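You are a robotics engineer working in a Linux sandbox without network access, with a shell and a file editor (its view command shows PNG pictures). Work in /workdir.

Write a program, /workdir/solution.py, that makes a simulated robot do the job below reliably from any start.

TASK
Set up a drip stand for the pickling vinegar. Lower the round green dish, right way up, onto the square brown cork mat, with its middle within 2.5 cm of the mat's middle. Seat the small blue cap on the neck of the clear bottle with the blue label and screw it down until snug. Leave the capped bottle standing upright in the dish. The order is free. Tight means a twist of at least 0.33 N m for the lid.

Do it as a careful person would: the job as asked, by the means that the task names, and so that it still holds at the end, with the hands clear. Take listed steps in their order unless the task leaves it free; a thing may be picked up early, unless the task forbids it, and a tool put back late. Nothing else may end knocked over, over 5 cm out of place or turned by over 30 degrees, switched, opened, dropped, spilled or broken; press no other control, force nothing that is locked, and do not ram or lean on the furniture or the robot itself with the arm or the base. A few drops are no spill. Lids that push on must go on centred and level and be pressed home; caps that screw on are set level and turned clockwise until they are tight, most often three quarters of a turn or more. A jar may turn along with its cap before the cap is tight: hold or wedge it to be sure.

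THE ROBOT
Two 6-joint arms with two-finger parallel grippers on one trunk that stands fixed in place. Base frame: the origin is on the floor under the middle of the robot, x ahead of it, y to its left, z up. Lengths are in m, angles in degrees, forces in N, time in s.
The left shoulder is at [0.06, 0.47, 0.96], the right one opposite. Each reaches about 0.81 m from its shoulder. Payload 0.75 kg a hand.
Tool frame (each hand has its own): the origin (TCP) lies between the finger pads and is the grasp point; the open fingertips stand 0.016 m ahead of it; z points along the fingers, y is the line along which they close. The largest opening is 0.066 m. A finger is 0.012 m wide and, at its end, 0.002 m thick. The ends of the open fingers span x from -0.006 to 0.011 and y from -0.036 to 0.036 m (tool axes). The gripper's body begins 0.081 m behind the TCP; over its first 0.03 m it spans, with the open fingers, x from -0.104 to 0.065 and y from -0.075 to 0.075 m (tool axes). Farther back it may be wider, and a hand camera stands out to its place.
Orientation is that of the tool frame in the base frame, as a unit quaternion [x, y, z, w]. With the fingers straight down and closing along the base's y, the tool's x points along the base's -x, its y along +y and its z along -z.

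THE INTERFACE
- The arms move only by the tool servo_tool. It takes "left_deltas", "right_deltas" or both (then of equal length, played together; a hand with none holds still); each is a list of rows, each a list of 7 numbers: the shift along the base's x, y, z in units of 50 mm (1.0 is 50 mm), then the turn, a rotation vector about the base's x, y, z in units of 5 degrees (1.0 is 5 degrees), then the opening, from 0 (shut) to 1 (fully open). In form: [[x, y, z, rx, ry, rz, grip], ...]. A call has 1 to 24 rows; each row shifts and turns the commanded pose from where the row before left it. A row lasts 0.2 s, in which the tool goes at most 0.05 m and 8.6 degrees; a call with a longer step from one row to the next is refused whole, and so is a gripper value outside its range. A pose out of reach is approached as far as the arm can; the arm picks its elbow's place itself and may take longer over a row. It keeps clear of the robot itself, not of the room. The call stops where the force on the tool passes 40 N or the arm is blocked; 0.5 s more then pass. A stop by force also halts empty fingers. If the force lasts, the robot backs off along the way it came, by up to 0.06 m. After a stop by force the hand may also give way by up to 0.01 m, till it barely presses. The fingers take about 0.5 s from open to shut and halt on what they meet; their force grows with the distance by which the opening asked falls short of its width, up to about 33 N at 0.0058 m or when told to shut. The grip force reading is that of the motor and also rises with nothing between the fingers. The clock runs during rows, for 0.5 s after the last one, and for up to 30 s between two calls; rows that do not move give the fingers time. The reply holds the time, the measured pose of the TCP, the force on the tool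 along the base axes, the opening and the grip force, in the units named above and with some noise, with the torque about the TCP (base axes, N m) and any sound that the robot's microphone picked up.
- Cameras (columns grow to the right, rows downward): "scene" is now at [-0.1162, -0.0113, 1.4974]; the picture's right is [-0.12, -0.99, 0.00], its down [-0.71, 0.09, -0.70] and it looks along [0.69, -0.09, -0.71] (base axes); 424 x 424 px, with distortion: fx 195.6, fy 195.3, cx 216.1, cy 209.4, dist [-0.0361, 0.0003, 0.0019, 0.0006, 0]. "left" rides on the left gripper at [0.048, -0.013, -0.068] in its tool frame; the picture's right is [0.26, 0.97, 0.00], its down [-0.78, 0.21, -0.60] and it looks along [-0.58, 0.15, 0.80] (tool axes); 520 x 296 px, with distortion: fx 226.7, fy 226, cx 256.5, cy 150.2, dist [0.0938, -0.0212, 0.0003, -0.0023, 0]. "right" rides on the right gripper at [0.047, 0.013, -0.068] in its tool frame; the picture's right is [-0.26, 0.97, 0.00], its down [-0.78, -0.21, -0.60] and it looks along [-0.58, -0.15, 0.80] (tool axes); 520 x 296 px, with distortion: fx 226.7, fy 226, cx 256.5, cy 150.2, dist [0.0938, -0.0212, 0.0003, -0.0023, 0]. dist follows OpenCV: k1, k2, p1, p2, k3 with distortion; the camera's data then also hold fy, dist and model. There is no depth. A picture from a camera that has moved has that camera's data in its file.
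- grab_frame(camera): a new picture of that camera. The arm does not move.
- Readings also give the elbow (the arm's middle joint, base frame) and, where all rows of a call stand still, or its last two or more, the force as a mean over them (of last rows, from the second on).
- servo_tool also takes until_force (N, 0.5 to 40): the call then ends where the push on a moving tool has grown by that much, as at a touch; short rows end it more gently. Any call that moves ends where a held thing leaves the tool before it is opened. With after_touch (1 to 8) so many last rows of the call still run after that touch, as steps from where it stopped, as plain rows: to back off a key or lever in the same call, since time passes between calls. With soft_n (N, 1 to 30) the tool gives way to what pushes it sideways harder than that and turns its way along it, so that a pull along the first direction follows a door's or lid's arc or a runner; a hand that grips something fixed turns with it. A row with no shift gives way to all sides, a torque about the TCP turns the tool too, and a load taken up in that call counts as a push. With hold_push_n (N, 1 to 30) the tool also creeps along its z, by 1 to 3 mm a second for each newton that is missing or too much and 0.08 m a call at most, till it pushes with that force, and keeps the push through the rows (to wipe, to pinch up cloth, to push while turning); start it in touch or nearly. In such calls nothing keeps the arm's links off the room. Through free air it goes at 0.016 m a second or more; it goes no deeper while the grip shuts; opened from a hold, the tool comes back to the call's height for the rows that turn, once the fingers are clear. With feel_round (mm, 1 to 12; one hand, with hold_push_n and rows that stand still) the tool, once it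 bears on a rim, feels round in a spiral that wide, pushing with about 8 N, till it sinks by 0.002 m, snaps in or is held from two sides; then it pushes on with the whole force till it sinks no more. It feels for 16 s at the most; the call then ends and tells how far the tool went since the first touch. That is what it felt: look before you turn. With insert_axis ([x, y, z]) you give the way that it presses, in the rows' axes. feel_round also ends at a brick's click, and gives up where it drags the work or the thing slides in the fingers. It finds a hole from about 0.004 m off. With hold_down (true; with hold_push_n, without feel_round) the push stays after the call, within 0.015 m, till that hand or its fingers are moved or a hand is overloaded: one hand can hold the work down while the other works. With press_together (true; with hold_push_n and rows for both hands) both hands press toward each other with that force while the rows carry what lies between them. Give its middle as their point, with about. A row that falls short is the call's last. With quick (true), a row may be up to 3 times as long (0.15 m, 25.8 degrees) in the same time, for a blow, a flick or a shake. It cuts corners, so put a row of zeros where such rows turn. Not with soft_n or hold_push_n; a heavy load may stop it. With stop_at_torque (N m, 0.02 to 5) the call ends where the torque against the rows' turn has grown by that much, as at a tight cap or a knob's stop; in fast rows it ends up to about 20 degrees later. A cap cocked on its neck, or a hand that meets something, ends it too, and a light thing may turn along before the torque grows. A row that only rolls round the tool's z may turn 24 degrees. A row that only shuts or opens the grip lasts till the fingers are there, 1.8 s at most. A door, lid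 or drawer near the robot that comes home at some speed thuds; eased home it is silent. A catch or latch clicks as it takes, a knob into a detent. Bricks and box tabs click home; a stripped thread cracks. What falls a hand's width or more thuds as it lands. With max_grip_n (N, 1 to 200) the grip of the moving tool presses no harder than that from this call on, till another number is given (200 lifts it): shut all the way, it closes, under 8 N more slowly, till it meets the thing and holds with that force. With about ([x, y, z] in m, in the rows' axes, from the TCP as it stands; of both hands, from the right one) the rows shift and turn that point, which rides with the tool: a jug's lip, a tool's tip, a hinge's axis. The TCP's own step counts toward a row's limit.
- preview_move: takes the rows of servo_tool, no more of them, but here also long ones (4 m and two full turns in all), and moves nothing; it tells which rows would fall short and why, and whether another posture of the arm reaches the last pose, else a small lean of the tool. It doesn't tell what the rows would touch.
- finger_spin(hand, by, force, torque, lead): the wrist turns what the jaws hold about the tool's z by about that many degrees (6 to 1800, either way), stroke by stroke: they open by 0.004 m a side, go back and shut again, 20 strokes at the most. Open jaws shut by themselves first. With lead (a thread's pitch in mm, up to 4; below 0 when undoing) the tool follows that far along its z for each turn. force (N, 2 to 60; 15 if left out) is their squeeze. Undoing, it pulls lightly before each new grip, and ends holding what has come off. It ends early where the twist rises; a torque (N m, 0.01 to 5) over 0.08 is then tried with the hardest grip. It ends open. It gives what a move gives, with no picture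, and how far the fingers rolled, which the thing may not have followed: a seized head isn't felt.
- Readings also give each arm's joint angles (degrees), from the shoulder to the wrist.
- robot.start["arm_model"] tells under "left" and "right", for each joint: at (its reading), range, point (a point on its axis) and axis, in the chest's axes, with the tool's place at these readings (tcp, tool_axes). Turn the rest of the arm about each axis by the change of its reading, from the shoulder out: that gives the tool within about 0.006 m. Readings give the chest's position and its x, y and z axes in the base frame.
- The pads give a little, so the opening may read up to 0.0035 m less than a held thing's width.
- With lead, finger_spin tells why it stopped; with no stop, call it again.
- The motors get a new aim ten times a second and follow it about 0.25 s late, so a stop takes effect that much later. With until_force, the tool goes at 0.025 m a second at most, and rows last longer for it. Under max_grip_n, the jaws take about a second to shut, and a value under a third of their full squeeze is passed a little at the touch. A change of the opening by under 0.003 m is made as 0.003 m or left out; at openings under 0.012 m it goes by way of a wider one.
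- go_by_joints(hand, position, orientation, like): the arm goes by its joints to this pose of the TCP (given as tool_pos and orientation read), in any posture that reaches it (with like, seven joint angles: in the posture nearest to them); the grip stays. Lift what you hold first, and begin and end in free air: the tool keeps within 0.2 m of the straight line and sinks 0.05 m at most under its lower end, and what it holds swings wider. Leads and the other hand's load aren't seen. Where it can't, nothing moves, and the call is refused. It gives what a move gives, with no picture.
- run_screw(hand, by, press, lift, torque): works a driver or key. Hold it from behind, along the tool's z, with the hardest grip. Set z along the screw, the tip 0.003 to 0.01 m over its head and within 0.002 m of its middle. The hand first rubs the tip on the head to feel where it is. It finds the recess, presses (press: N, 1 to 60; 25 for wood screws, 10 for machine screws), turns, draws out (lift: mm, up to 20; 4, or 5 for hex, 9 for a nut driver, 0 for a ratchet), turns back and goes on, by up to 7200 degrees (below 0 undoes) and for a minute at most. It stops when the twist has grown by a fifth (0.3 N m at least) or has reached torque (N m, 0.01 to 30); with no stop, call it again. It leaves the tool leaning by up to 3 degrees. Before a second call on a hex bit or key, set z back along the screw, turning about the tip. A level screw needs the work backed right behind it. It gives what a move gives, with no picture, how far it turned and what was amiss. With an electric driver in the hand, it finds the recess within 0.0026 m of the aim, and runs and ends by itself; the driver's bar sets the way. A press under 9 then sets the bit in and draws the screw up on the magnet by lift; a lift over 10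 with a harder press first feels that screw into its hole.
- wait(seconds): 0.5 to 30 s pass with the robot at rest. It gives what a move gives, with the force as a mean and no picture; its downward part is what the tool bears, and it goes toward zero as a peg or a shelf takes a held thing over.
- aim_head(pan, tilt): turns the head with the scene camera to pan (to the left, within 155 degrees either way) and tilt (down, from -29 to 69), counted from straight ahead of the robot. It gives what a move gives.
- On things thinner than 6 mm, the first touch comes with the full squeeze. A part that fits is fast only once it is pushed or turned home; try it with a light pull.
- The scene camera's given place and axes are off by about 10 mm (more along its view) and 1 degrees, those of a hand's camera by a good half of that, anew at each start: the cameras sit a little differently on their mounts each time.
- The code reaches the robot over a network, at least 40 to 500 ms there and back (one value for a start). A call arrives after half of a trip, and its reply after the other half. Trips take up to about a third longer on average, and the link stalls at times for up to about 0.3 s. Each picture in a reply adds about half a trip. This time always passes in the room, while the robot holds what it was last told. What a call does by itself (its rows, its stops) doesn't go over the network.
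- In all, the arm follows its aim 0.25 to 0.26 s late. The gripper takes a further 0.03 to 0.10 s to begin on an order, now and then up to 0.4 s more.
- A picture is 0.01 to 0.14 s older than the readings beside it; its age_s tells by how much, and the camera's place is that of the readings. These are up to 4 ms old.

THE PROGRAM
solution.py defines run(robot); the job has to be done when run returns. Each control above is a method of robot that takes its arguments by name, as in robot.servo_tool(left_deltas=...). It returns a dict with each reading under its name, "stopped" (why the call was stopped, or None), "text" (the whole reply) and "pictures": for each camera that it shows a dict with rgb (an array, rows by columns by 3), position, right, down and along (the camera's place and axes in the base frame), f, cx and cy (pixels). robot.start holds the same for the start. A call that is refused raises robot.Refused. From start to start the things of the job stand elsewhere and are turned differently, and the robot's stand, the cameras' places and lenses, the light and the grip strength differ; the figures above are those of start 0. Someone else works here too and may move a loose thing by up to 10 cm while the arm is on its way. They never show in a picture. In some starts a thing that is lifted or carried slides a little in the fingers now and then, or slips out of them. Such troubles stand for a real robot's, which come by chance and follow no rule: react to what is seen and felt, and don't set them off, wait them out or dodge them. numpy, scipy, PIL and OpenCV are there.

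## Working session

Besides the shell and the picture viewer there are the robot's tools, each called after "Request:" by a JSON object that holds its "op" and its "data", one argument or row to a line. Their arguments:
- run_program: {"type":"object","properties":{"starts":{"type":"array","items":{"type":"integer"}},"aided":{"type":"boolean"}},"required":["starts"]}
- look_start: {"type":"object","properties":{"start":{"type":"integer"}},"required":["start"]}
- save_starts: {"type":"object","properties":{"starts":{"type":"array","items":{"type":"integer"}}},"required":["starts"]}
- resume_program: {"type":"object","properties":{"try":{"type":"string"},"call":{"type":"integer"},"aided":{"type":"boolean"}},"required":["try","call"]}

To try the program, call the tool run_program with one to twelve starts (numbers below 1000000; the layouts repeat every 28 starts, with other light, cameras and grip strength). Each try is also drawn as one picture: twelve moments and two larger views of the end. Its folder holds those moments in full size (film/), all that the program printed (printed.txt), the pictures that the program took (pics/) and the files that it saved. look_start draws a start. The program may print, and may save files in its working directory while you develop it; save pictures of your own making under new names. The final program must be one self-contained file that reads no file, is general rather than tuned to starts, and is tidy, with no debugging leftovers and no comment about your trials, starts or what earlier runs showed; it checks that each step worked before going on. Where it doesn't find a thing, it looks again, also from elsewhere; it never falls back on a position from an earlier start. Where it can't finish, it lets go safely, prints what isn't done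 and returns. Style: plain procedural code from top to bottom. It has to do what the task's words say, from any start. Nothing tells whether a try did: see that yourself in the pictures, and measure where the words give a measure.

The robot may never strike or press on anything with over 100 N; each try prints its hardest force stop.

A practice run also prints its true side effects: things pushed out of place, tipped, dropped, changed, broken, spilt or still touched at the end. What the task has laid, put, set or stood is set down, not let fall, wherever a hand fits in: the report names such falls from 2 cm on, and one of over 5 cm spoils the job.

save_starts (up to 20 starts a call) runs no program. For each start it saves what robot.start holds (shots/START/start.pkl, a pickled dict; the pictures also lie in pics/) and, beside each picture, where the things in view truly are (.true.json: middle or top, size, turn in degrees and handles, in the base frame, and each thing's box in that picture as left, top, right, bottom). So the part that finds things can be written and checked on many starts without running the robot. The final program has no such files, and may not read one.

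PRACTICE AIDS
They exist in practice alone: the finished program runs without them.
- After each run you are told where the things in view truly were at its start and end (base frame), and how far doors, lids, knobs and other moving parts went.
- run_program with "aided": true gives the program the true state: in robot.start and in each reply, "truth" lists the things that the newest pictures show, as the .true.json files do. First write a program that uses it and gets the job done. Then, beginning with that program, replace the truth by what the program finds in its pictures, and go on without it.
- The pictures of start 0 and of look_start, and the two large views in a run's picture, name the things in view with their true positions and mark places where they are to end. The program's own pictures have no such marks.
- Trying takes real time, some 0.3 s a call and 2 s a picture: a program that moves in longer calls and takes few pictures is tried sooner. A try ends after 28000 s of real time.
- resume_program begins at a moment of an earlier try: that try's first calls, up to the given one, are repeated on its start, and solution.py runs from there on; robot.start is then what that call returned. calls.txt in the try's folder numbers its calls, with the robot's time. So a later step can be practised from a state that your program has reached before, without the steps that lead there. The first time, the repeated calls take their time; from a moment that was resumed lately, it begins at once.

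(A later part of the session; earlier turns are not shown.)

View /workdir/runs/050_start169/film.png

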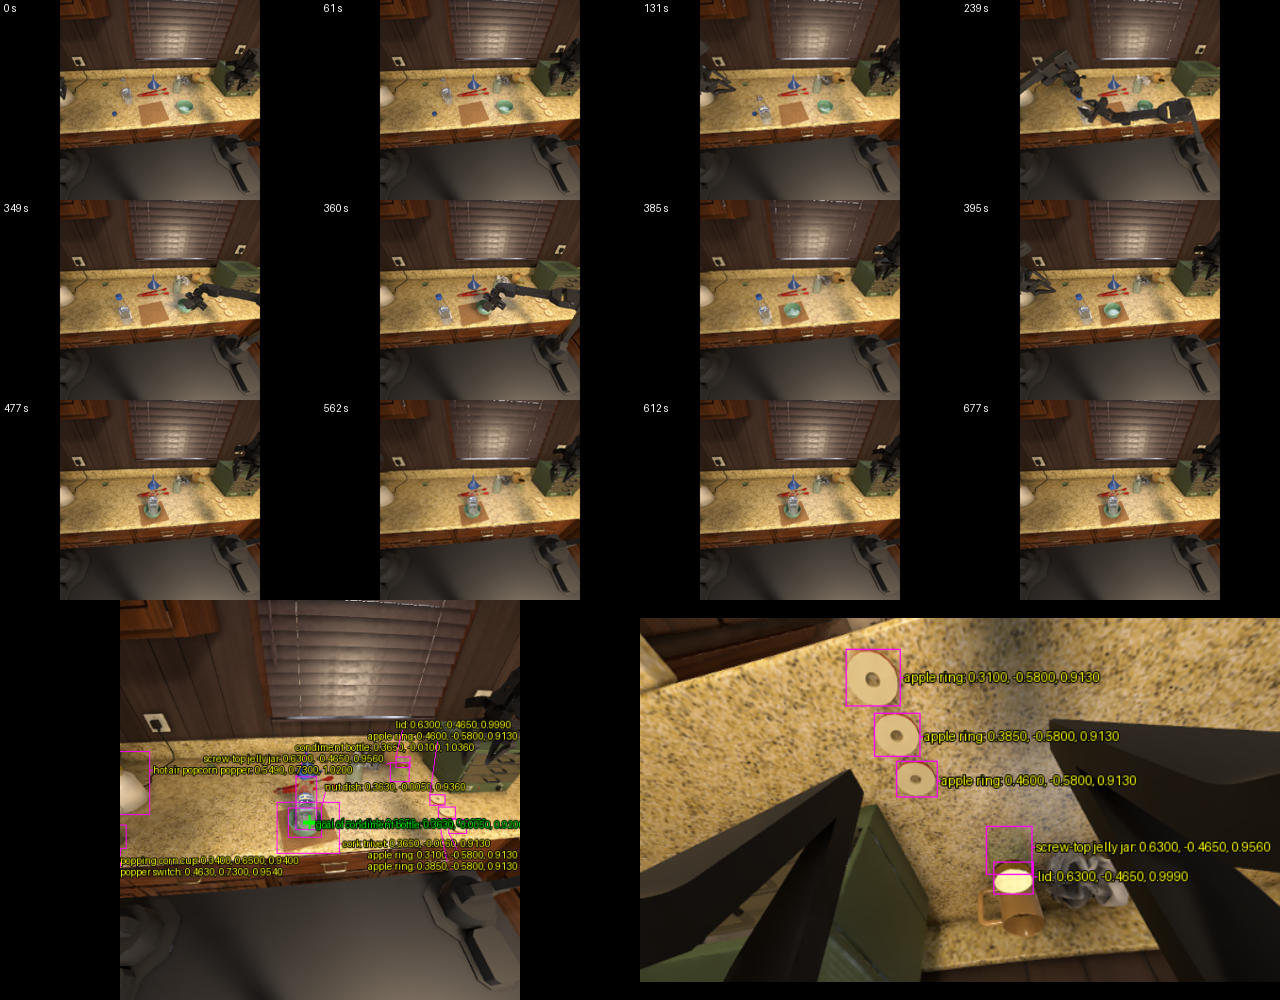

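View /workdir/runs/050_start170/film.png

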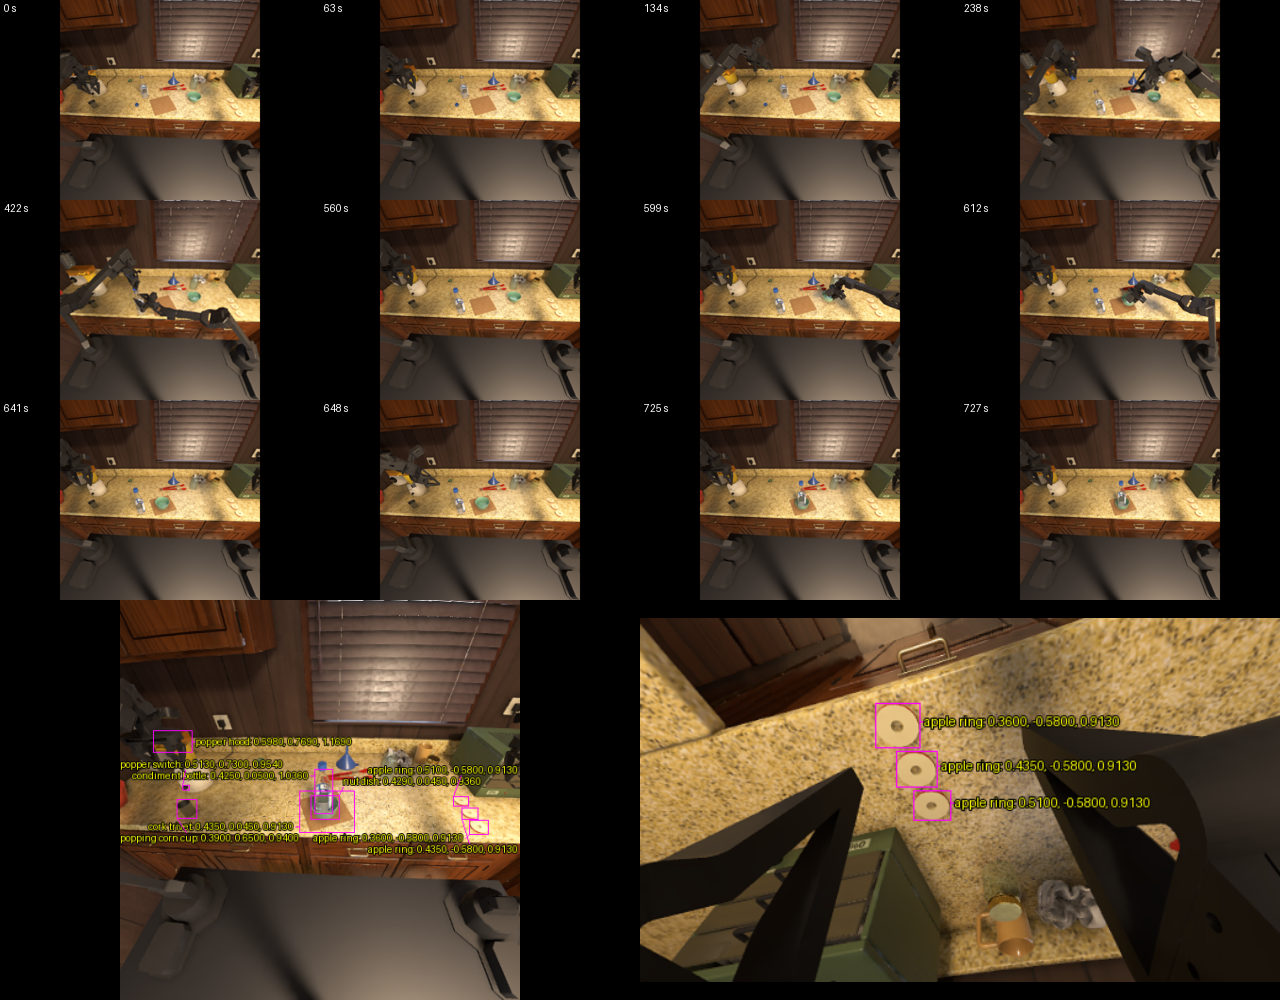

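```bash
cd /workdir; cat src/f_hands.py; cat src/g_bottle.py
```

```text
# ---------------------------------------------------------------- going about with care

HIGH = 1.20
# How far a thing may slide down in the fingers and still be carried on, and how far the dish sags when lifted.
MOST_SLIDE = {"ring": 0.018, "head": 0.018, "cap": 0.003, "dish": 0.011}
DISH_SAG = 0.004
# Points on the outside of a hand, in its tool frame: the gripper's body and the open fingers.
HAND_BODY = np.array([[x, y, z] for x in np.linspace(-0.104, 0.065, 9) for y in np.linspace(-0.075, 0.075, 7)
                      for z in (-0.081, -0.11, -0.14, -0.17, -0.2)])
FINGERS = np.array([[x, side * y, z] for side in (-1, 1) for x, y, z in (
    (0.0, 0.03, 0.016), (0.015, 0.04, -0.02), (-0.015, 0.04, -0.02), (0.025, 0.06, -0.055), (-0.025, 0.06, -0.055))])
# Poses from which a hand's camera overlooks the counter: x, y to the hand's own side, roll.
LOOKOUTS = ((0.22, 0.17, -20.0), (0.30, 0.25, 0.0), (0.30, 0.47, 45.0), (0.41, 0.40, 90.0))


def grasp(hand, thing, foot, least, most):
    """Shut the fingers on a thing that stands here and whose width lies between two limits."""
    set_grip(hand, 0.0)
    if not least <= width(hand) <= most:
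        raise Setback(f"the {hand} hand did not get the {NAMES[thing]}")
    state["held"][hand] = {"thing": thing, "least": least, "stand": tool_pose(hand), "foot": foot, "slide": 0.0}


def release(hand, opening=OPENING):
    state["held"][hand] = None
    set_grip(hand, opening)


def watch_slide(hand):
    """Note how far the held thing has slid down in the fingers since the first look at it; too far is a setback."""
    held = state["held"][hand]
    thing, (start, tool) = held["thing"], held["stand"]
    # The fingers hide the dish from their own camera. The view is taken back, with the hand, to where it gripped.
    view, (here, axes) = look("scene" if thing == "dish" else hand), tool_pose(hand)
    view["place"], view["axes"] = start + tool @ axes.T @ (view["place"] - here), tool @ axes.T @ view["axes"]
    side = unit(np.cross(held["foot"] - view["place"], UP))
    pose, fit = search(thing, view, held["foot"] - UP * 0.02, np.c_[[UP * 0.03, side * 0.005], np.zeros(2)], 0.002)
    if fit < 0.45 * held.setdefault("fit", fit):
        raise Setback(f"the {NAMES[thing]} is no longer to be seen in the {hand} hand")
    level = held.setdefault("level", pose[2] - DISH_SAG * (thing == "dish"))
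    held["slide"] = max(min(level - pose[2], here[2] - start[2]), 0.0)
    if held["slide"] > MOST_SLIDE[thing]:
        raise Setback(f"the {NAMES[thing]} has slid in the {hand} hand")


def lower(hand, place, tool):
    """Lower the hand gently to a pose, or till it bears; returns how far above the pose it stays."""
    heights = [tool_pose(hand)[0][2]]
    while heights[-1] > place[2] + 0.0015 and (len(heights) < 4 or heights[-3] - heights[-1] > 0.001):
        follow({hand: straight(hand, at(place, max(place[2], heights[-1] - 0.01)), tool, 0.005)})
        heights.append(tool_pose(hand)[0][2])
        if state["reply"][hand + "_ft_force"][2] > 14.0 and heights[-2] - heights[-1] < 0.004:
            break
    follow({hand: [read_joints(hand)]})
    return heights[-1] - place[2]


def set_down(hand, place, tool, opening):
    """Lower the held thing till it stands, and open the fingers."""
    held, height = state["held"][hand], tool_pose(hand)[0][2]
    if lower(hand, place + UP * held["slide"], tool) > 0.035:
        move(hand, at(place, height), tool)
        raise Setback(f"the {hand} hand is held up on its way down")
    if NAMES[held["thing"]] == "bottle" and held["slide"] < 0.02:
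        # A bottle that has slid may hang on a finger by its collar: the loosened fingers go down from under that.
        release(hand, width(hand) + 0.004)
        lower(hand, place - UP * 0.002, tool)
    release(hand, opening)


def carry(hand, place, tool, lift):
    """Lift the held thing a little and carry it till over a pose of the hand, making up for any slide."""
    held, (start, axes) = state["held"][hand], tool_pose(hand)
    watch_slide(hand)
    top = start + UP * lift
    for spot, turned in between(start, axes, top, axes, 0.04) + between(top, axes, at(place, top[2]), tool, 0.03):
        for _ in range(4):
            move(hand, spot + UP * held["slide"], turned, 0.045)
            watch_slide(hand)
            if tool_pose(hand)[0][2] - held["slide"] > spot[2] - 0.006:
                break
    settle(hand, at(place, top[2] + held["slide"]), tool, 0.003, 3)


def aloft(hand, place, tool, height=HIGH):
    """The pose over a place, by default higher than all things, with the hand leaning out as its reach asks."""
    place, across = at(place, height), np.cross(heading(hand, place), UP)
    for lean in np.radians(np.arange(0.0, 90.0, 5.0)):
        axes = turn(across * lean) @ tool
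        if np.linalg.norm(place - 0.2 * axes[:, 2] - SHOULDER[hand]) < 0.58:
            joints = inverse(hand, place, axes)
            if joints is not None and joints[4] < np.radians(118.0):
                return place, axes
    raise Setback(f"the {hand} hand cannot get over {np.round(place[:2], 3)}")


def staging(hand, place):
    """The pose, high and short of a place, by way of which a hand turns from pointing down to level."""
    reach = np.clip(gap(place, SHOULDER[hand]) - 0.1, 0.28, 0.48)
    return at(SHOULDER[hand] + heading(hand, place) * reach, 1.26), facing(hand, place, 45.0)


def withdraw(hand):
    """Take the empty hand up and out of the way."""
    place, tool = tool_pose(hand)
    if tool[2, 2] > -0.3:
        if place[2] < HIGH - 0.02:
            move(hand, place - heading(hand, place) * 0.04 + UP * 0.09, tool, 0.05)
        swing(hand, *staging(hand, place))
    elif place[2] < HIGH - 0.02:
        if place[2] < TOP + 0.07:
            move(hand, *aloft(hand, place, tool, TOP + 0.09), 0.05)
        move(hand, *aloft(hand, place, tool), 0.12, 0.03)
    home = at(SHOULDER[hand] + [0.24, 0.0, 0.0], HIGH + 0.02)
    swing(hand, home, facing(hand, home, 0.0))
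    if state["grip"][hand] < 1.0:
        set_grip(hand, OPENING)


def put_back(hand):
    """Set down what the hand holds: straight down if it is carried low, else where it last stood."""
    held, (here, axes) = state["held"][hand], tool_pose(hand)
    place, tool = held["stand"]
    if here[2] > place[2] + 0.1:
        move(hand, *aloft(hand, here, axes))
        swing(hand, *aloft(hand, place, tool))
        move(hand, place + UP * (0.02 + held["slide"]), tool, 0.09, 0.03)
    elif here[2] > place[2] + 0.055 and gap(here, place) > 0.01:
        move(hand, here + UP * held["slide"], axes)
        move(hand, at(place, here[2] + held["slide"]), tool)
    else:
        place, tool = at(here, place[2]), axes
    set_down(hand, place, tool, width(hand) + 0.025)


def let_go():
    """Put down what the hands hold and clear them away."""
    for hand in HANDS:
        for _ in range(3):
            try:
                if state["held"][hand]:
                    put_back(hand)
                else:
                    release(hand, width(hand) + (0.05 if tool_pose(hand)[1][2, 2] > -0.3 else 0.02))
                withdraw(hand)
                break
            except (Setback, state["robot"].Refused) as trouble:
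                print(f"While letting go: {trouble}.")


def clearance(hand, poses, bottle):
    """The least room from the hand and forearm at these poses to the bottle and the counter; -1 if out of reach."""
    room = 1.0
    for place, tool in poses:
        if inverse(hand, place, tool) is None:
            return -1.0
        body = place + HAND_BODY @ tool.T
        forearm = place - 0.2 * tool[:, 2] - np.outer(np.linspace(0.0, 0.2, 8), heading(hand, place))
        sleeve = [forearm + side * 0.035 for side in np.r_[np.eye(3), -np.eye(3)]]
        points = np.vstack([body, place + FINGERS @ tool.T] + sleeve)
        height = points[:, 2] - bottle[2]
        beside = gap(points, bottle) - np.interp(height, [0.135, 0.193], [BOTTLE_RADIUS, RING_RADIUS])
        room = min(room, np.maximum(beside, height - BOTTLE_HEIGHT).min(), body[:, 2].min() - TOP - 0.01)
    return room


def look_from(hand, place, roll):
    """A picture by a hand's camera from over a place; the hand is cleared away again."""
    swing(hand, *aloft(hand, place, facing(hand, place, 0.0, roll if hand == "left" else -roll), HIGH + 0.01))
    send({hand: []}, rest=2)
    view = look(hand)
    withdraw(hand)
    return view


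def confirm(thing, place, hands):
    """Aim the hands' cameras at a place; returns where the thing stands if it is there, else None."""
    for hand in sorted(hands, key=lambda hand: abs(gap(place, SHOULDER[hand]) - 0.55)):
        reach = np.clip(gap(place, SHOULDER[hand]) - 0.23, 0.2, 0.5)
        pose = see(thing, look_from(hand, SHOULDER[hand] + heading(hand, place) * reach, 12.0), place, 0.06)
        if pose is not None:
            return pose
    return None


def find(thing):
    """Look for a thing all over the counter: with the head's camera and, if that is unsure, with the hands'."""
    view, hands = look("scene"), [hand for hand in HANDS if not state["held"][hand]]
    pose = see(thing, view)
    if pose is None:
        pose = confirm(thing, guess(thing, view)[0], hands)
    for x, y, roll in LOOKOUTS:
        for hand in hands:
            if pose is None:
                place, fit = guess(thing, look_from(hand, np.array([x, y if hand == "left" else -y]), roll))
                pose = confirm(thing, place, hands) if fit > LOOKS[thing][1] else None
    if pose is None:
        raise Setback(f"the {thing} is nowhere to be seen")
    return pose


# ---------------------------------------------------------------- the bottle

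# Grips on the bottle: height over its foot, the hand's pitch, the bottle's axis in the tool frame, widths.
NECK_GRIP = (0.200, 100.0, np.array([0.003, 0.0, 0.005]), (0.018, 0.029))
SHOULDER_GRIP = (0.163, 105.0, np.array([0.003, 0.0, 0.0]), (0.034, 0.058))
ROOM_FOR_HAND = 0.125
OVER_DISH = MAT_THICK + DISH_HEIGHT + 0.022


def bottle_pose(hand, foot, grip):
    """The hand's pose for a grip on a bottle that stands here."""
    height, pitch, offset, _ = grip
    tool = facing(hand, foot, pitch)
    return foot + UP * height - tool @ offset, tool


def take_bottle(hand, kind, foot, grip):
    """Come up to the bottle from the side, aiming anew on the way, and grip it; returns where it stands."""
    place, tool = bottle_pose(hand, foot, grip)
    for pose in (staging(hand, foot), (at(place - heading(hand, foot) * 0.06, HIGH), tool)):
        swing(hand, *pose)
        seen = see(kind, look("scene"), foot)
        if seen is not None and gap(seen, foot) > 0.02:
            raise Setback("the bottle has been moved")
    for _ in range(3):
        move(hand, place - heading(hand, foot) * 0.06, tool, 0.06)
        settle(hand, place - heading(hand, foot) * 0.06, tool, 0.004, 2)
        seen = see(NECK[kind], look(hand), foot)
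        if seen is None or gap(seen, foot) > 0.03:
            raise Setback("the bottle is not where it was")
        shift, foot = gap(seen, foot), seen
        place, tool = bottle_pose(hand, foot, grip)
        if shift < 0.012:
            break
    move(hand, place, tool)
    settle(hand, place, tool)
    seen = see(NECK[kind], look(hand), foot, 0.015)
    if seen is None or gap(seen, foot) > 0.008:
        raise Setback("the bottle is not between the fingers")
    grasp(hand, NECK[kind], seen, *grip[3])
    return seen


def choose_workplace(bottle, cap=None):
    """Where the bottle stands flat, the left hand reaches over it and the right hand reaches its side."""
    spots = np.vstack([at(bottle, TOP), GRID[::2, ::2].reshape(-1, 3)])
    left, right = gap(spots, SHOULDER["left"]), gap(spots, SHOULDER["right"])
    inland, beside_mat = spots[:, 0] - state["edge"], off_mat(spots, state["seen"]["mat"])
    usable = ((inland > BOTTLE_RADIUS) & (left < 0.422) & (left > 0.33) & (right < 0.79)
              & (beside_mat > BOTTLE_RADIUS + 0.005) & (gap(spots, state["seen"]["dish"]) > 0.11))
    if not usable.any():
        raise Setback("there is no free place that both hands reach")
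    cost = (2.0 * np.maximum(left - 0.38, 0.0) + np.maximum(right - 0.74, 0.0) + 3.0 * np.maximum(right - 0.77, 0.0)
            + np.maximum(0.05 - inland, 0.0) + 4.0 * np.maximum(0.04 - inland, 0.0) + np.maximum(0.05 - beside_mat, 0.0)
            + 0.1 * gap(spots, bottle) + 0.03 * (gap(spots, bottle) > 0.0))
    if cap is not None:
        cost += 0.04 * (gap(spots, cap) < ROOM_FOR_HAND)
    return spots[usable][cost[usable].argmin()]


def bring_bottle(kind, bottle, workplace):
    """Have the bottle stand at the workplace; returns where it is seen there."""
    if gap(bottle, workplace) > 0.0:
        take_bottle("left", kind, bottle, NECK_GRIP)
        past_dish = off_path(state["seen"]["dish"], bottle, workplace) < DISH_RADIUS + BOTTLE_RADIUS + 0.015
        place, tool = bottle_pose("left", workplace, NECK_GRIP)
        carry("left", place, tool, OVER_DISH if past_dish else 0.018)
        set_down("left", place, tool, OPENING)
        withdraw("left")
        bottle = find(kind)
    if gap(bottle, workplace) > 0.025:
        raise Setback("the bottle does not stand where it was put")
    return bottle
```

```bash
cd /workdir; cat src/h_cap.py; cat src/i_dish.py
```

```text
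# ---------------------------------------------------------------- the cap

CAP_GRIP_HEIGHT, CAP_OPENING, CAP_WIDTHS = 0.021, 0.05, (0.026, 0.036)
# The left hand's roll at which it has most of a clockwise turn before it.
WOUND_UP = -165.0


def choose_parking(cap, bottle, workplace):
    """A place for the cap near the left shoulder, away from the bottle's way to the workplace."""
    spots = GRID[::5, ::5].reshape(-1, 3)
    reach = gap(spots, SHOULDER["left"])
    usable = ((spots[:, 0] > state["edge"] + 0.06) & (reach > 0.26) & (reach < 0.42) & (spots[:, 1] < 0.5)
              & (off_path(spots, bottle, workplace) > ROOM_FOR_HAND + 0.02)
              & (off_mat(spots, state["seen"]["mat"]) > 0.03))
    if not usable.any():
        raise Setback("there is no free place for the cap")
    return spots[usable][gap(spots[usable], cap).argmin()]


def cap_approach(cap, bottle, leans):
    """The room beside the bottle and the tool axes of the best way down to the cap; the fingers close level."""
    place, choices = cap + UP * CAP_GRIP_HEIGHT, []
    for lean in leans:
        for angle in range(-150, 151, 15):
            tool = facing("left", cap, 0.0, angle) @ turn([0.0, np.radians(lean), 0.0])
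            way = [(place, tool)] + between(place + UP * 0.04, tool, *aloft("left", place, tool), 0.05)
            room = clearance("left", way, bottle)
            choices.append((min(room, 0.025) - 2e-4 * abs(lean) - 2e-5 * abs(angle), room, tool))
    return max(choices, key=lambda choice: choice[0])[1:]


def take_cap(cap, bottle, leans):
    """Pick the cap from above with the left hand, which may lean by one of these angles; returns where it lay."""
    for _ in range(3):
        room, tool = cap_approach(cap, bottle, leans)
        if room < 0.003:
            raise Setback("the hand has no room at the cap")
        swing("left", *aloft("left", cap, tool))
        move("left", cap + UP * (CAP_GRIP_HEIGHT + 0.04), tool, 0.09, 0.03)
        settle("left", cap + UP * (CAP_GRIP_HEIGHT + 0.04), tool, 0.002)
        seen = see("cap", look("left"), cap)
        if seen is None:
            raise Setback("the cap is not where it was")
        shift, cap = gap(seen, cap), seen
        if shift < 0.012:
            break
        move("left", *aloft("left", *tool_pose("left")), 0.12, 0.03)
    else:
        raise Setback("the cap does not stay in its place")
    set_grip("left", CAP_OPENING)
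    place = cap + UP * (CAP_GRIP_HEIGHT - 0.007) - tool[:, 2] * 0.007
    settle("left", place + UP * 0.025, tool, 0.002)
    move("left", place, tool, 0.016, 0.008)
    settle("left", place, tool)
    seen = see("cap", look("left"), cap, 0.02)
    if seen is None or gap(seen, cap) > 0.005:
        raise Setback("the cap is not between the fingers")
    grasp("left", "cap", seen, *CAP_WIDTHS)
    return seen


def park_cap(cap, bottle, parking):
    cap = take_cap(cap, bottle, (0, 15, -15, 30, -30, 42, -42))
    start, tool = tool_pose("left")
    carry("left", start + parking - cap, tool, 0.016)
    set_down("left", start + parking - cap, tool, CAP_OPENING)
    withdraw("left")


def lies_on_back(cap):
    """Whether the left hand's camera looks into the cap's hollow, which is much darker than the near rim before it."""
    view, angles = look("left"), np.radians(np.linspace(-45, 45, 13))[:, None]
    toward = unit(at(view["place"] - cap, 0.0))
    rays = toward * np.cos(angles) + np.cross(UP, toward) * np.sin(angles)
    points = cap + UP * CAP_HEIGHT + rays * np.linspace(0.01, 0.019, 10)[:, None, None]
    light = sample(view["rgb"], project(view, points))[..., 2] + 3.0
    return np.median((light[:-2] / light[2:]).min(0)) < 0.42


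def fingertips_at(cap, height, angle, lean):
    """The left hand's pose, rolled by an angle and leaning, with its fingertips so high over the cap's place."""
    tool = facing("left", cap, 0.0, angle) @ turn([0.0, np.radians(lean), 0.0])
    return cap + UP * height - tool[:, 2] * 0.012, tool


def turn_over(cap, bottle):
    """Right the gripped cap by two quarter turns; between them it stands on its side."""
    before, after = 40.0, -46.0
    rooms = {angle: clearance("left", [fingertips_at(cap, 0.014, angle, lean) for lean in (before, 0.0, after)], bottle)
             for angle in range(-150, 151, 15)}
    angle = max(rooms, key=lambda angle: min(rooms[angle], 0.02) - 1e-5 * abs(angle))
    if rooms[angle] < 0.003:
        raise Setback("the hand has no room to turn the cap over")
    release("left", CAP_OPENING)
    move("left", *aloft("left", *tool_pose("left")), 0.06, 0.03)
    swing("left", *aloft("left", *fingertips_at(cap, 0.04, angle, 0.0)))
    move("left", *fingertips_at(cap, 0.04, angle, 0.0), 0.06, 0.03)
    for gripped, left in ((0.011, 0.017), (0.0155, 0.013)):
        for height in (0.024, gripped):
            move("left", *fingertips_at(cap, height, angle, before), 0.016, 0.008)
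            settle("left", *fingertips_at(cap, height, angle, before))
        grasp("left", "cap", cap, *CAP_WIDTHS)
        for lean in (before, after):
            move("left", *fingertips_at(cap, 0.028, angle, lean))
        settle("left", *fingertips_at(cap, 0.025, angle, after), 0.002)
        set_down("left", *fingertips_at(cap, left, angle, after), CAP_OPENING)
    move("left", *fingertips_at(cap, 0.04, angle, after))


def rim_of_cap(depth):
    """The middle of the held cap's rim, which lies so deep under the TCP."""
    place, tool = tool_pose("left")
    return place + tool[:, 2] * depth


def aim_at_neck(bottle, depth):
    """Where the held cap's rim has to go to be on the neck, from one picture that shows them both."""
    view, rim = look("left"), rim_of_cap(depth)
    sight = unit(rim - view["place"])
    side = unit(np.cross(sight, UP))
    pose, fit = search("cap", view, rim, np.c_[[side, np.cross(sight, side), sight], np.zeros(3)] * 0.01, 0.002)
    neck = see("ring", view, bottle, 0.015)
    if fit < 0.25 or neck is None:
        raise Setback("the cap is not to be seen over the neck")
    ray = pose[:3] + UP * CAP_HEIGHT / 2 - view["place"]
    cap = view["place"] + ray * (rim[2] + CAP_HEIGHT / 2 - view["place"][2]) / ray[2]
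    return at(rim + neck - cap, bottle[2] + BOTTLE_HEIGHT)


def lower_cap(aim, depth):
    """Steer the held cap down on a place in short steps till it bears; returns how far below the place it is then."""
    heights = [np.inf, np.inf]
    while len(heights) < 30:
        place, tool = tool_pose("left")
        free = follow({"left": [posture("left", place + at(0.6 * (aim - rim_of_cap(depth)), -0.0015), tool)]})
        heights.append(rim_of_cap(depth)[2] - aim[2])
        if not free or heights[-1] < 0.005 and heights[-3] - heights[-1] < 0.0007:
            break
    return -heights[-1]


def seat_cap(bottle, depth):
    """Line the held cap up with the neck by eye and lower it; if it stays on the rim, lift it and try beside that."""
    tool = facing("left", bottle, 0.0, WOUND_UP)
    swing("left", *aloft("left", bottle - heading("left", bottle) * 0.04, tool))
    watch_slide("left")
    neck = bottle + UP * BOTTLE_HEIGHT
    for attempt in range(16):
        for _ in range(3):
            over = neck + UP * (depth + 0.017) - tool[:, 0] * 0.004
            move("left", over, tool)
            settle("left", over, tool, 0.002, 3)
            seen = aim_at_neck(bottle, depth)
            shift, neck = gap(seen, neck), seen
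            if shift < 0.003:
                break
        spiral = turn(UP * -2.4 * attempt) @ tool[:, 0] * 0.0007 * np.sqrt(attempt)
        if lower_cap(neck + spiral, depth) > 0.006:
            return
        move("left", tool_pose("left")[0] + UP * 0.012, tool)
    raise Setback("the cap does not go on the neck")


def twist():
    """The clockwise twist that the left hand reads."""
    return -np.dot(state["reply"]["left_moment"], read_pose("left")[1][:, 2])


def roll(place, by):
    """Turn the left wrist clockwise while the hand is kept upright at a place."""
    goal, now = posture("left", place, facing("left", place, 0.0)), read_joints("left")
    goal[5] = now[5] - np.radians(by)
    follow({"left": np.linspace(now, goal, int(abs(by) / 5.0) + 2)[1:]}, rest=2)


def stand_over(place):
    """Have the left hand upright at a place, whatever its roll."""
    wrist = np.degrees(read_joints("left")[5] + state["offsets"]["left"][5])
    settle("left", place, facing("left", place, 0.0, -wrist))


def regrip(place, back=0.0):
    """Let the cap sit level on the neck, turn the open hand back by some degrees and take the cap anew."""
    release("left", CAP_OPENING)
    stand_over(place)
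    if back:
        roll(place, -back)
        stand_over(place)
    grasp("left", "cap", place - UP * CAP_GRIP_HEIGHT, *CAP_WIDTHS)


def put_cap_on():
    """Seat the cap with the left hand while the right hand holds the bottle on the counter."""
    state["edge"] = counter_edge(look("scene"))
    find("mat")
    find("dish")
    bottle, cap = find("open bottle"), find("cap")
    workplace = choose_workplace(bottle, cap)
    if (gap(cap, workplace) < ROOM_FOR_HAND or off_path(cap, bottle, workplace) < 0.06
            or cap_approach(cap, workplace, (0,))[0] < 0.012):
        parking = choose_parking(cap, bottle, workplace)
        park_cap(cap, bottle, parking)
        cap = parking
    bottle = bring_bottle("open bottle", bottle, workplace)
    cap = take_cap(cap, bottle, (0,))
    if lies_on_back(cap):
        turn_over(cap, bottle)
        raise Setback("the cap lay on its back and had to be turned over")
    place, tool = tool_pose("left")
    watch_slide("left")
    move("left", place + UP * 0.04, tool)
    watch_slide("left")
    move("left", *aloft("left", place, tool), 0.12, 0.03)
    seat_cap(take_bottle("right", "open bottle", bottle, SHOULDER_GRIP), place[2] - cap[2])
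    state["held"]["left"]["stand"] = tool_pose("left")


def retake_capped_bottle():
    """Take hold of the bottle with the right hand and bring the open left hand down round its cap."""
    bottle = find("capped bottle")
    bottle = bring_bottle("capped bottle", bottle, choose_workplace(bottle))
    bottle = take_bottle("right", "capped bottle", bottle, SHOULDER_GRIP)
    tool = facing("left", bottle, 0.0, WOUND_UP)
    swing("left", *aloft("left", bottle - heading("left", bottle) * 0.04, tool))
    for over in (0.035, 0.03):
        settle("left", bottle + UP * (BOTTLE_HEIGHT + over), tool, 0.002)
        bottle = see("head", look("left"), bottle, 0.02)
        if bottle is None:
            raise Setback("the cap is not to be seen on the bottle")
    move("left", bottle + UP * (BOTTLE_HEIGHT + CAP_GRIP_HEIGHT - 0.012), tool, 0.01, 0.005)


def tighten_cap():
    """Turn the seated cap clockwise, in ever finer steps, till the twist has risen well over its running value."""
    fresh = state["held"]["right"] is not None
    if not fresh:
        retake_capped_bottle()
    place = tool_pose("left")[0]
    regrip(place)
    turned, stiff, twists, running = 0.0, 0.0, [0.0], 0.1
    while turned < 800.0:
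        if np.degrees(read_joints("left")[5]) < -160.0:
            regrip(place, 220.0)
        by = 30.0 if fresh and turned < 200.0 else 6.0 if np.mean(twists[-2:]) < running + 0.13 else 2.0
        roll(at(place, min(place[2] - 0.001, tool_pose("left")[0][2])), by)
        turned += by
        twists.append(twist())
        if by == 30.0:
            running = np.clip(np.median(twists[1:]), 0.03, 0.12)
        rise = np.mean(twists[-3:]) - running
        stiff = stiff + by if rise > 0.33 else 0.0
        tnote(turned, rise)  # DEV
        if rise > 0.47 or stiff > 20.0:
            for hand in HANDS:
                release(hand)
                withdraw(hand)
            return
    raise Setback("the cap does not get tight")


# ---------------------------------------------------------------- the dish

WALL_PITCH, DISH_OPENING = 8.0, 0.032


def dish_pose(foot):
    """The right hand's pose astride the near wall of a dish that stands here."""
    place = foot - heading("right", foot) * (DISH_RADIUS - 0.003) + UP * (DISH_HEIGHT - 0.009)
    for pitch in np.arange(WALL_PITCH, 40.0, 2.0):
        tool = facing("right", foot, pitch, -90.0)
        if np.linalg.norm(place + UP * 0.03 - 0.2 * tool[:, 2] - SHOULDER["right"]) < 0.585:
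            break
    return place, tool


def aim_at_dish(dish, over):
    """Bring the right hand so far over its grip on the dish; returns where its camera then sees the dish."""
    place, tool = dish_pose(dish)
    move("right", place - tool[:, 2] * over, tool, 0.09, 0.03)
    settle("right", place - tool[:, 2] * over, tool, 0.003, 4)
    seen = see("rim", look("right"), dish)
    if seen is None or gap(seen, dish) > 0.02:
        raise Setback("the dish is not where it was")
    return seen


def take_dish(dish):
    """Come down over the dish, aiming anew on the way, and pinch its wall with the right hand."""
    swing("right", *aloft("right", *dish_pose(dish)))
    dish = aim_at_dish(dish, 0.07)
    set_grip("right", DISH_OPENING)
    dish = aim_at_dish(dish, 0.04)
    place, tool = dish_pose(dish)
    settle("right", place - tool[:, 2] * 0.035, tool, 0.003)
    move("right", place, tool, 0.02, 0.01)
    settle("right", place, tool, 0.002)
    grasp("right", "dish", dish, 0.001, 0.012)


def carry_dish(mat):
    """Carry the held dish low to the middle of the mat and lower it there."""
    place, tool = dish_pose(at(mat, TOP + MAT_THICK))
    carry("right", place, tool, 0.03)
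    set_down("right", place, tool, DISH_OPENING)
    move("right", place - tool[:, 2] * 0.045 - heading("right", place) * 0.005, tool)
    withdraw("right")


def place_dish(within=0.014):
    """Have the dish on the middle of the mat; returns where it is seen there."""
    for _ in range(4):
        mat, dish = find("mat"), find("dish")
        if gap(dish, mat) < within:
            return dish
        bottle = find("capped bottle")
        if off_path(bottle, dish, mat) < DISH_RADIUS + BOTTLE_RADIUS + 0.015:
            bring_bottle("capped bottle", bottle, choose_workplace(bottle))
        take_dish(dish)
        carry_dish(find("mat"))
    raise Setback("the dish does not come to the middle of the mat")


def stand_bottle():
    """Have the capped bottle stand on the dish's floor, with the dish still on the middle of the mat."""
    for _ in range(4):
        dish, bottle = place_dish(0.019), find("capped bottle")
        if gap(bottle, dish) < 0.035:
            return
        take_bottle("left", "capped bottle", bottle, NECK_GRIP)
        place, tool = bottle_pose("left", dish + UP * DISH_FLOOR, NECK_GRIP)
        carry("left", place, tool, OVER_DISH)
        seen = see("dish", look("scene"), dish)
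        if seen is None or gap(seen, dish) > 0.012:
            raise Setback("the dish is not under the bottle")
        set_down("left", place, tool, OPENING)
        withdraw("left")
    raise Setback("the bottle does not come to stand in the dish")
```

```bash
cd /workdir; python3 - <<'E'
import itertools
for n,(a,b) in ((169,(440,680)),(170,(130,570))):
    L=[l.split() for l in open(f'runs/050_start{n}/calls.txt')]
    L=[(int(l[0]),float(l[1]),l[3]) for l in L if a<=float(l[1])<=b]
    s=[]
    for k,g in itertools.groupby(L,key=lambda x:x[2]):
        g=list(g); s.append(f"{k[:5]}x{len(g)}@{g[0][0]}/{g[0][1]:.0f}")
    print(n,' '.join(s))
E
```

```text
169 servox1@304/441 grab_x1@305/441 servox20@306/443 grab_x3@326/476 servox2@329/484 grab_x1@331/485 servox3@332/489 grab_x1@335/495 servox3@336/499 grab_x1@339/504 servox3@340/509 grab_x1@343/516 servox3@344/520 grab_x1@347/527 servox3@348/531 grab_x1@351/536 servox3@352/540 grab_x1@355/545 servox3@356/548 grab_x1@359/554 servox3@360/557 grab_x1@363/564 servox3@364/567 grab_x1@367/573 servox3@368/577 grab_x1@371/585 servox3@372/591 grab_x1@375/599 servox5@376/605 grab_x3@381/611 servox2@384/620 grab_x1@386/621 servox3@387/625 grab_x1@390/631 servox3@391/635 grab_x1@394/641 servox3@395/645 grab_x1@398/652 servox3@399/656 grab_x1@402/663 servox3@403/667 grab_x1@406/673 servox1@407/677
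170 servox2@71/130 grab_x1@73/134 servox2@74/140 grab_x1@76/142 servox3@77/144 grab_x1@80/147 servox4@81/149 grab_x1@85/153 servox1@86/155 grab_x1@87/156 servox1@88/157 grab_x1@89/158 servox1@90/159 grab_x1@91/160 servox1@92/162 grab_x1@93/162 servox1@94/164 grab_x1@95/164 servox1@96/166 grab_x1@97/166 servox1@98/168 grab_x1@99/168 servox1@100/170 grab_x1@101/170 servox1@102/172 grab_x1@103/172 servox1@104/174 grab_x1@105/174 servox15@106/176 grab_x1@121/203 servox5@122/206 grab_x1@127/212 servox8@128/214 grab_x1@136/223 servox1@137/225 grab_x2@138/225 servox2@140/228 grab_x1@142/229 servox3@143/231 grab_x1@146/238 servox2@147/244 grab_x1@149/246 servox3@150/248 grab_x1@153/251 servox10@154/253 grab_x1@164/264 servox3@165/266 grab_x1@168/277 servox3@169/279 grab_x1@172/282 servox5@173/283 grab_x1@178/288 servox16@179/290 grab_x1@195/308 servox17@196/309 grab_x1@213/328 servox17@214/330 grab_x1@231/349 servox19@232/351 grab_x1@251/372 servox17@252/374 grab_x1@269/393 servox16@270/395 grab_x1@286/413 servox18@287/414 grab_x1@305/435 servox19@306/436 grab_x1@325/458 servox57@326/459 grab_x3@383/560 servox1@386/569
```

```bash
cd /workdir; cat src/e_see.py; ls runs/050_start169/pics | grep png | tail -40 | tr '\n' ' '
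```

```text
# ---------------------------------------------------------------- finding things in pictures

# For each thing: the colour that marks it and the least score at which it counts as seen.
# The ring is the blue collar under the bottle's thread; the head is the ring with the cap on it; the rim is the dish's.
LOOKS = {"cap": ("blue", 0.36), "dish": ("green", 0.18), "rim": ("green", 0.18), "mat": ("cork", 0.3),
         "ring": ("blue", 0.2), "head": ("blue", 0.12), "open bottle": ("pale", 0.33), "capped bottle": ("pale", 0.46)}
NAMES = {"cap": "cap", "dish": "dish", "ring": "bottle", "head": "bottle"}
NECK = {"open bottle": "ring", "capped bottle": "head"}
# Round things as circles (radius, height) whose hull is their outline.
PROFILE = {"cap": np.array([[CAP_RADIUS, 0.0], [CAP_RADIUS, CAP_HEIGHT - 0.0017], [CAP_RADIUS - 0.0017, CAP_HEIGHT]]),
           "head": np.array([[RING_RADIUS, RING_HEIGHT - 0.0025], [CAP_RADIUS, BOTTLE_HEIGHT + 0.003]]),
           "dish": np.array([[DISH_FOOT, 0.0], [DISH_RADIUS, DISH_HEIGHT]]),
           "rim": np.array([[DISH_RADIUS + 0.0015, DISH_HEIGHT]])}


def unit(v):
    return v / (np.linalg.norm(v, axis=-1, keepdims=True) + 1e-9)


def ramp(values, low, high):
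    return np.clip((values - low) / (high - low), 0.0, 1.0)


def colours(view):
    """Maps, from 0 to 1, of the colours that matter; the counter's own colour is their reference."""
    if "colours" not in view:
        balanced = view["rgb"].astype(np.float32) * state["balance"][view["camera"]]
        red, green, blue = np.moveaxis(np.log(balanced + 8.0), -1, 0)
        cool, fresh = blue - red, green - red
        near = view["camera"] in HANDS
        view["colours"] = {"blue": ramp(blue - green, -0.15, 0.25) if near else ramp(cool, -0.7, 0.6),
                           "pale": ramp(blue - green, -0.5, 0.0),
                           "green": ramp(fresh, -0.2, 0.08) * ramp(green - blue, -0.1, 0.05),
                           "cork": ramp(blur(fresh, 0.8), -0.25, -0.33) * ramp(fresh, -0.6, -0.45),
                           "stone": ramp(fresh, -0.5, -0.35) * ramp(cool, -0.2, -0.35)}
    return view["colours"]


def mean_colour(view, colour, points):
    return sample(colours(view)[colour], project(view, points)).mean(-1)


def outline(thing, view, poses):
    """Points of the thing's outline as this view would show it, and the outward directions there."""
    feet = poses[:, None, :3]
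    if thing == "mat":
        angles = poses[:, 3:] / MAT_SIDE + np.repeat(np.arange(4) * np.pi / 2, 8)
        outward = np.stack([np.cos(angles), np.sin(angles), 0 * angles], -1)
        along = np.cross(UP, outward) * np.tile(np.linspace(-0.85, 0.85, 8), 4)[:, None]
        return feet + (outward + along) * MAT_SIDE / 2 + UP * MAT_THICK, outward
    height = RING_HEIGHT if thing == "ring" else PROFILE[thing][:, 1].mean()
    sight = unit(feet + UP * height - view["place"])
    side = unit(np.cross(sight, UP))
    if thing == "ring":
        angles = np.radians(np.linspace(-80, 80, 17))[:, None]
        radial = np.cross(side, UP) * np.cos(angles) + side * np.sin(angles)
        return feet + UP * height + radial * (RING_RADIUS - 0.001), unit(np.cross(np.cross(UP, radial), sight))
    angles = (np.arange(32)[:, None] + 0.5) * np.pi / 16
    outward = side * np.cos(angles) + np.cross(side, sight) * np.sin(angles)
    level = np.linalg.norm(outward[..., :2], axis=-1, keepdims=True)
    circle = PROFILE[thing][np.argmax(level * PROFILE[thing][:, 0] + outward[..., 2:] * PROFILE[thing][:, 1], -1)]
    radial, ahead = outward * [1, 1, 0] / level, np.cross(UP, side)
    if thing == "head":
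        radial -= 2 * ahead * np.maximum((radial * ahead).sum(-1, keepdims=True), 0.0) * (outward[..., 2:] < 0)
    return feet + radial * circle[..., :1] + UP * circle[..., 1:], outward


def label_score(view, poses):
    """How well a label, white and blue with the counter to both sides, fits a bottle standing there."""
    feet = poses[:, None, :3]
    side = unit(np.cross(feet - view["place"], UP))
    halves = []
    for heights in ((0.02, 0.04, 0.06), (0.08, 0.1, 0.12)):
        across, height = (a.reshape(-1, 1) for a in np.meshgrid([-1.0, -0.5, 0.0, 0.5, 1.0], heights))
        inside = feet + UP * height + side * across * BOTTLE_RADIUS * 0.8
        beside = feet + UP * height + side * np.copysign(BOTTLE_RADIUS + 0.004 + 0.012 * np.abs(across), across)
        halves.append(mean_colour(view, "pale", inside) - mean_colour(view, "pale", beside))
    return np.min(halves, 0)


def score(thing, view, poses, step):
    """How well the thing fits the view at each pose (x, y, z of its foot, and for the mat its turn)."""
    part, colour = NECK.get(thing, thing), LOOKS[thing][0]
    points, outward = outline(part, view, poses)
    pixel = np.linalg.norm(points - view["place"], axis=-1, keepdims=True) / view["focal"][0]
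    margin = np.maximum(max(step, 0.004 if part == "rim" else 0.0015), 1.5 * pixel)
    if part == "ring":
        shifts = (np.array([-1.0, 1.0]) * max(step / 3, 0.0004), (-0.004 - pixel, 0.004 + pixel))
    else:
        shifts = ((-margin, -0.35 * margin), (0.35 * margin, margin))
    on, off = (np.mean([mean_colour(view, colour, points + outward * shift) for shift in pair], 0) for pair in shifts)
    if thing in NECK:
        return np.minimum(1.3 * (on - off), label_score(view, poses) + 0.3 * (on - off))
    if thing == "cap" and step > 0.002:
        off += mean_colour(view, colour, points + outward * (margin + 0.005))
    return on - off


def footing(thing, places):
    """The height at which a thing stands at these places: on the counter, the mat or the dish's floor."""
    heights, seen = np.full(len(places), TOP), state["seen"]
    if thing != "mat" and "mat" in seen:
        heights += MAT_THICK * (off_mat(places, seen["mat"]) < 0.0)
    if thing not in ("mat", "dish", "rim") and "dish" in seen:
        heights += DISH_FLOOR * (gap(places, seen["dish"]) < DISH_FOOT)
    return heights


def search(thing, view, centre, spans, step, pull=0.0):
    """The best pose on a grid about a centre, refined on ever finer grids, and its score.

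    Each span is a direction of the search, as long as the search reaches to either side; where all are level,
    the thing is taken to stand. The pull favours poses near the centre.
    """
    pose, spans = np.r_[centre, 0.0][:4], np.array(spans, float)
    counts = np.ceil(np.linalg.norm(spans, axis=1) / step)
    while step > 0.0002:
        ticks = np.meshgrid(*[np.arange(-n, n + 1) * step for n in counts])
        poses = pose + np.stack(ticks, -1).reshape(-1, len(spans)) @ unit(spans)
        if not spans[:, 2].any():
            poses[:, 2] = footing(thing, poses)
        parts = np.array_split(poses, len(poses) // 4000 + 1)
        scores = np.concatenate([score(thing, view, part, step) for part in parts])
        best = np.argmax(scores - pull * gap(poses, centre))
        pose, step, counts = poses[best], step / 3, [4] * len(spans)
    return pose, scores[best]


def guess(thing, view, near=None, reach=0.12):
    """The standing pose that fits this view best, near a place or anywhere on the counter, and its score."""
    centre, reach, pull = ((0.47, 0.0), (0.26, 0.62), 0.0) if near is None else (near, (reach, reach), 0.5)
    spans = [[reach[0], 0, 0, 0], [0, reach[1], 0, 0]] + [[0, 0, 0, MAT_SIDE * np.pi / 4]] * (thing == "mat")
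    step = {"mat": 0.018, "dish": 0.008, "rim": 0.006, "cap": 0.004}.get(thing, 0.003)
    return search(thing, view, at(centre, TOP), spans, step, pull)


def see(thing, view, near=None, reach=0.12):
    """Where the thing plainly stands in this view; None if it is not seen."""
    pose, fit = guess(thing, view, near, reach)
    if fit < LOOKS[thing][1]:
        return None
    state["seen"][thing] = pose if thing == "mat" else pose[:3]
    return state["seen"][thing]


def counter_edge(view):
    """The x of the counter's front edge, from the lower border of its stone."""
    places = np.arange(0.15, 0.45, 0.001)
    line = np.stack(np.meshgrid(places, np.linspace(-0.3, 0.3, 60), [TOP - TOP_THICK], indexing="ij"), -1)[:, :, 0]
    behind, before = ([mean_colour(view, "stone", line + [shift, 0.0, 0.0]) for shift in shifts]
                      for shifts in ((0.002, 0.01, 0.03, 0.06), (-0.002, -0.006, -0.015)))
    return places[np.argmax(np.mean(behind, 0) - np.mean(before, 0))]


def balance_colours(views):
    """Gains for each camera's red, green and blue that give the counter its usual colour."""
    state["balance"] = {}
    for camera in CAMERAS:
        stone = np.concatenate([sample(view["rgb"], project(view, GRID[view["grain"][1] > 0]))
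                                for view in views if view["camera"] == camera])
        red_green_blue = np.median(stone, 0)
        state["balance"][camera] = np.float32([1.0, 0.79, 0.485] * red_green_blue[:1] / red_green_blue)


296_scene.png 298_scene.png 302_left.png 311_left.png 313_left.png 315_left.png 317_left.png 320_left.png 322_left.png 324_left.png 326_left.png 328_left.png 330_left.png 332_left.png 334_left.png 338_scene.png 360_scene.png 361_scene.png 362_scene.png 365_right.png 369_left.png 374_left.png 378_right.png 382_right.png 387_left.png 391_left.png 395_right.png 400_left.png 404_right.png 408_left.png 413_right.png 419_scene.png 420_scene.png 421_scene.png 424_right.png 428_left.png 432_left.png 437_right.png 441_right.png 445_left.png 
```

```bash
cd /workdir; cat build.sh; cat off.py | head -60; sed -n 1,200p src/a_head.py | head -90
```

```text
#!/bin/bash
# build.sh [exp file]: dev build; build.sh final: the deliverable
cd /workdir
if [ "$1" = final ]; then cat src/[a-x]_*.py | grep -v '# DEV' > solution.py; 
elif [ -n "$1" ]; then cat src/[a-w]_*.py $1 src/z_dbg.py > solution.py
else cat src/[a-x]_*.py src/z_dbg.py > solution.py; fi
python3 -m py_compile solution.py && echo built
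import sys,time,pickle,glob,os
for f in sorted(glob.glob('src/[a-w]_*.py')): exec(compile(open(f).read(),f,'exec'))
np.set_printoptions(precision=4,suppress=True,linewidth=160)
_search=search
def search(*a,**k):
    r=_search(*a,**k); state['fit']=r[1]; return r
def note(*a): print(*a)
class Rb: pass
def load(d,calibrated=True):
    L=pickle.load(open(d+'/log.pkl','rb')); rb=Rb(); rb.start=L[0][2]; begin(rb); views=[]
    if calibrated and os.path.exists(d+'/state.pkl'):
        s=pickle.load(open(d+'/state.pkl','rb')); state['offsets']=s['offsets']; state['mounts']=s['mounts']
    for k,(n,kw,r) in enumerate(L):
        if 'left_tool_pos' in r: state['reply']=r
        for c,p in r['pictures'].items():
            v=as_view(c,p); v['call']=k; v['truth']=r.get('truth'); v['reply']=state['reply']; views.append(v)
    if calibrated and 'balance' in s: state['balance']=s['balance']
    else:
        W=[v for v in views if v['call']<27]
        for v in W: v['grain']=grain_from_above(v)
        balance_colours(W)
    return L,views
NAME={'cap':'lid','dish':'nut dish','rim':'nut dish','mat':'cork trivet','open bottle':'condiment bottle','capped bottle':'condiment bottle','head':'condiment bottle','ring':'condiment bottle'}
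def tr(v,name):
    for o in v['truth'] or []:
        if o['name']==name and 'centre' in o and not (name=='lid' and max(o['size'])>0.05): return o
def circ(c,r,n=48):
    a=np.linspace(0,2*np.pi,n); return np.array(c)+r*np.c_[np.cos(a),np.sin(a),0*a]
def crop(v,centre,half,sc,lines=(),gamma=1.0):
    c=project(v,np.array(centre,float)); M=np.array([[sc,0,(half-c[0])*sc],[0,sc,(half-c[1])*sc]])
    im=cv2.warpAffine(v['rgb'][:,:,::-1],M,(int(2*half*sc),)*2,flags=cv2.INTER_CUBIC)
    im=(255*(im/255.)**gamma).astype(np.uint8)
    for P,col in lines:
        px=project(v,P)@M[:,:2].T+M[:,2]
        if abs(px).max()<1e4: cv2.polylines(im,[np.round(px*16).astype(np.int32)],False,col,1,cv2.LINE_AA,4)
    if v['camera']!='scene': im=im[::-1,::-1].copy()
    cv2.putText(im,f"{v.get('call','')} {v['camera']}",(3,14),0,0.5,(0,255,255),1)
    return im
def sheet(ims,cols,out='pics/a.png'):
    h=max(i.shape[0] for i in ims); w=max(i.shape[1] for i in ims)
    S=np.zeros((h*((len(ims)+cols-1)//cols),w*cols,3),np.uint8)
    for k,i in enumerate(ims): S[k//cols*h:k//cols*h+i.shape[0],k%cols*w:k%cols*w+i.shape[1]]=i
    cv2.imwrite(out,S)
"""Drip stand: screw the cap on the bottle, put the dish on the mat, stand the bottle in the dish.

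Lengths are in metres and angles in degrees. Poses are true poses in the base frame:
the arms' readings are corrected by a calibration made on the counter's grain.
"""
import cv2
import numpy as np
from scipy.spatial.transform import Rotation

# The counter and the things of the job.
TOP, TOP_THICK = 0.91, 0.028
MAT_SIDE, MAT_THICK = 0.19, 0.006
DISH_RADIUS, DISH_FOOT, DISH_HEIGHT, DISH_FLOOR = 0.058, 0.045, 0.041, 0.004
CAP_RADIUS, CAP_HEIGHT = 0.0155, 0.017
BOTTLE_RADIUS, BOTTLE_HEIGHT = 0.033, 0.233
RING_RADIUS, RING_HEIGHT = 0.016, 0.2155

# The robot.
HANDS = ("left", "right")
SHOULDER = {"left": np.array([0.06, 0.47, 0.96]), "right": np.array([0.06, -0.47, 0.96])}
CAMERA_ON_HAND = {"left": np.array([0.0475, -0.0126, -0.068]), "right": np.array([0.0475, 0.0126, -0.068])}
JOINTS = [0, 1, 3, 4, 5, 6]
OPENING = 0.066
UP = np.array([0.0, 0.0, 1.0])

TRIES = 6

# What the program knows as it goes.
state = {}


class Setback(Exception):
    """A step did not go as it should."""
```

```bash
cd /workdir; python3 - <<'E'
import cv2, numpy as np
names='365_right 369_left 374_left 378_right 382_right 387_left 424_right 441_right 445_left'.split()
ims=[]
for n in names:
    im=cv2.imread(f'runs/050_start169/pics/{n}.png')[::-1,::-1].copy()
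    cv2.putText(im,n,(3,16),0,0.55,(0,255,255),1); ims.append(im)
cv2.imwrite('v169.png',np.vstack([np.hstack(ims[i:i+3]) for i in (0,3,6)]))
E
```

```text
(no output)
```

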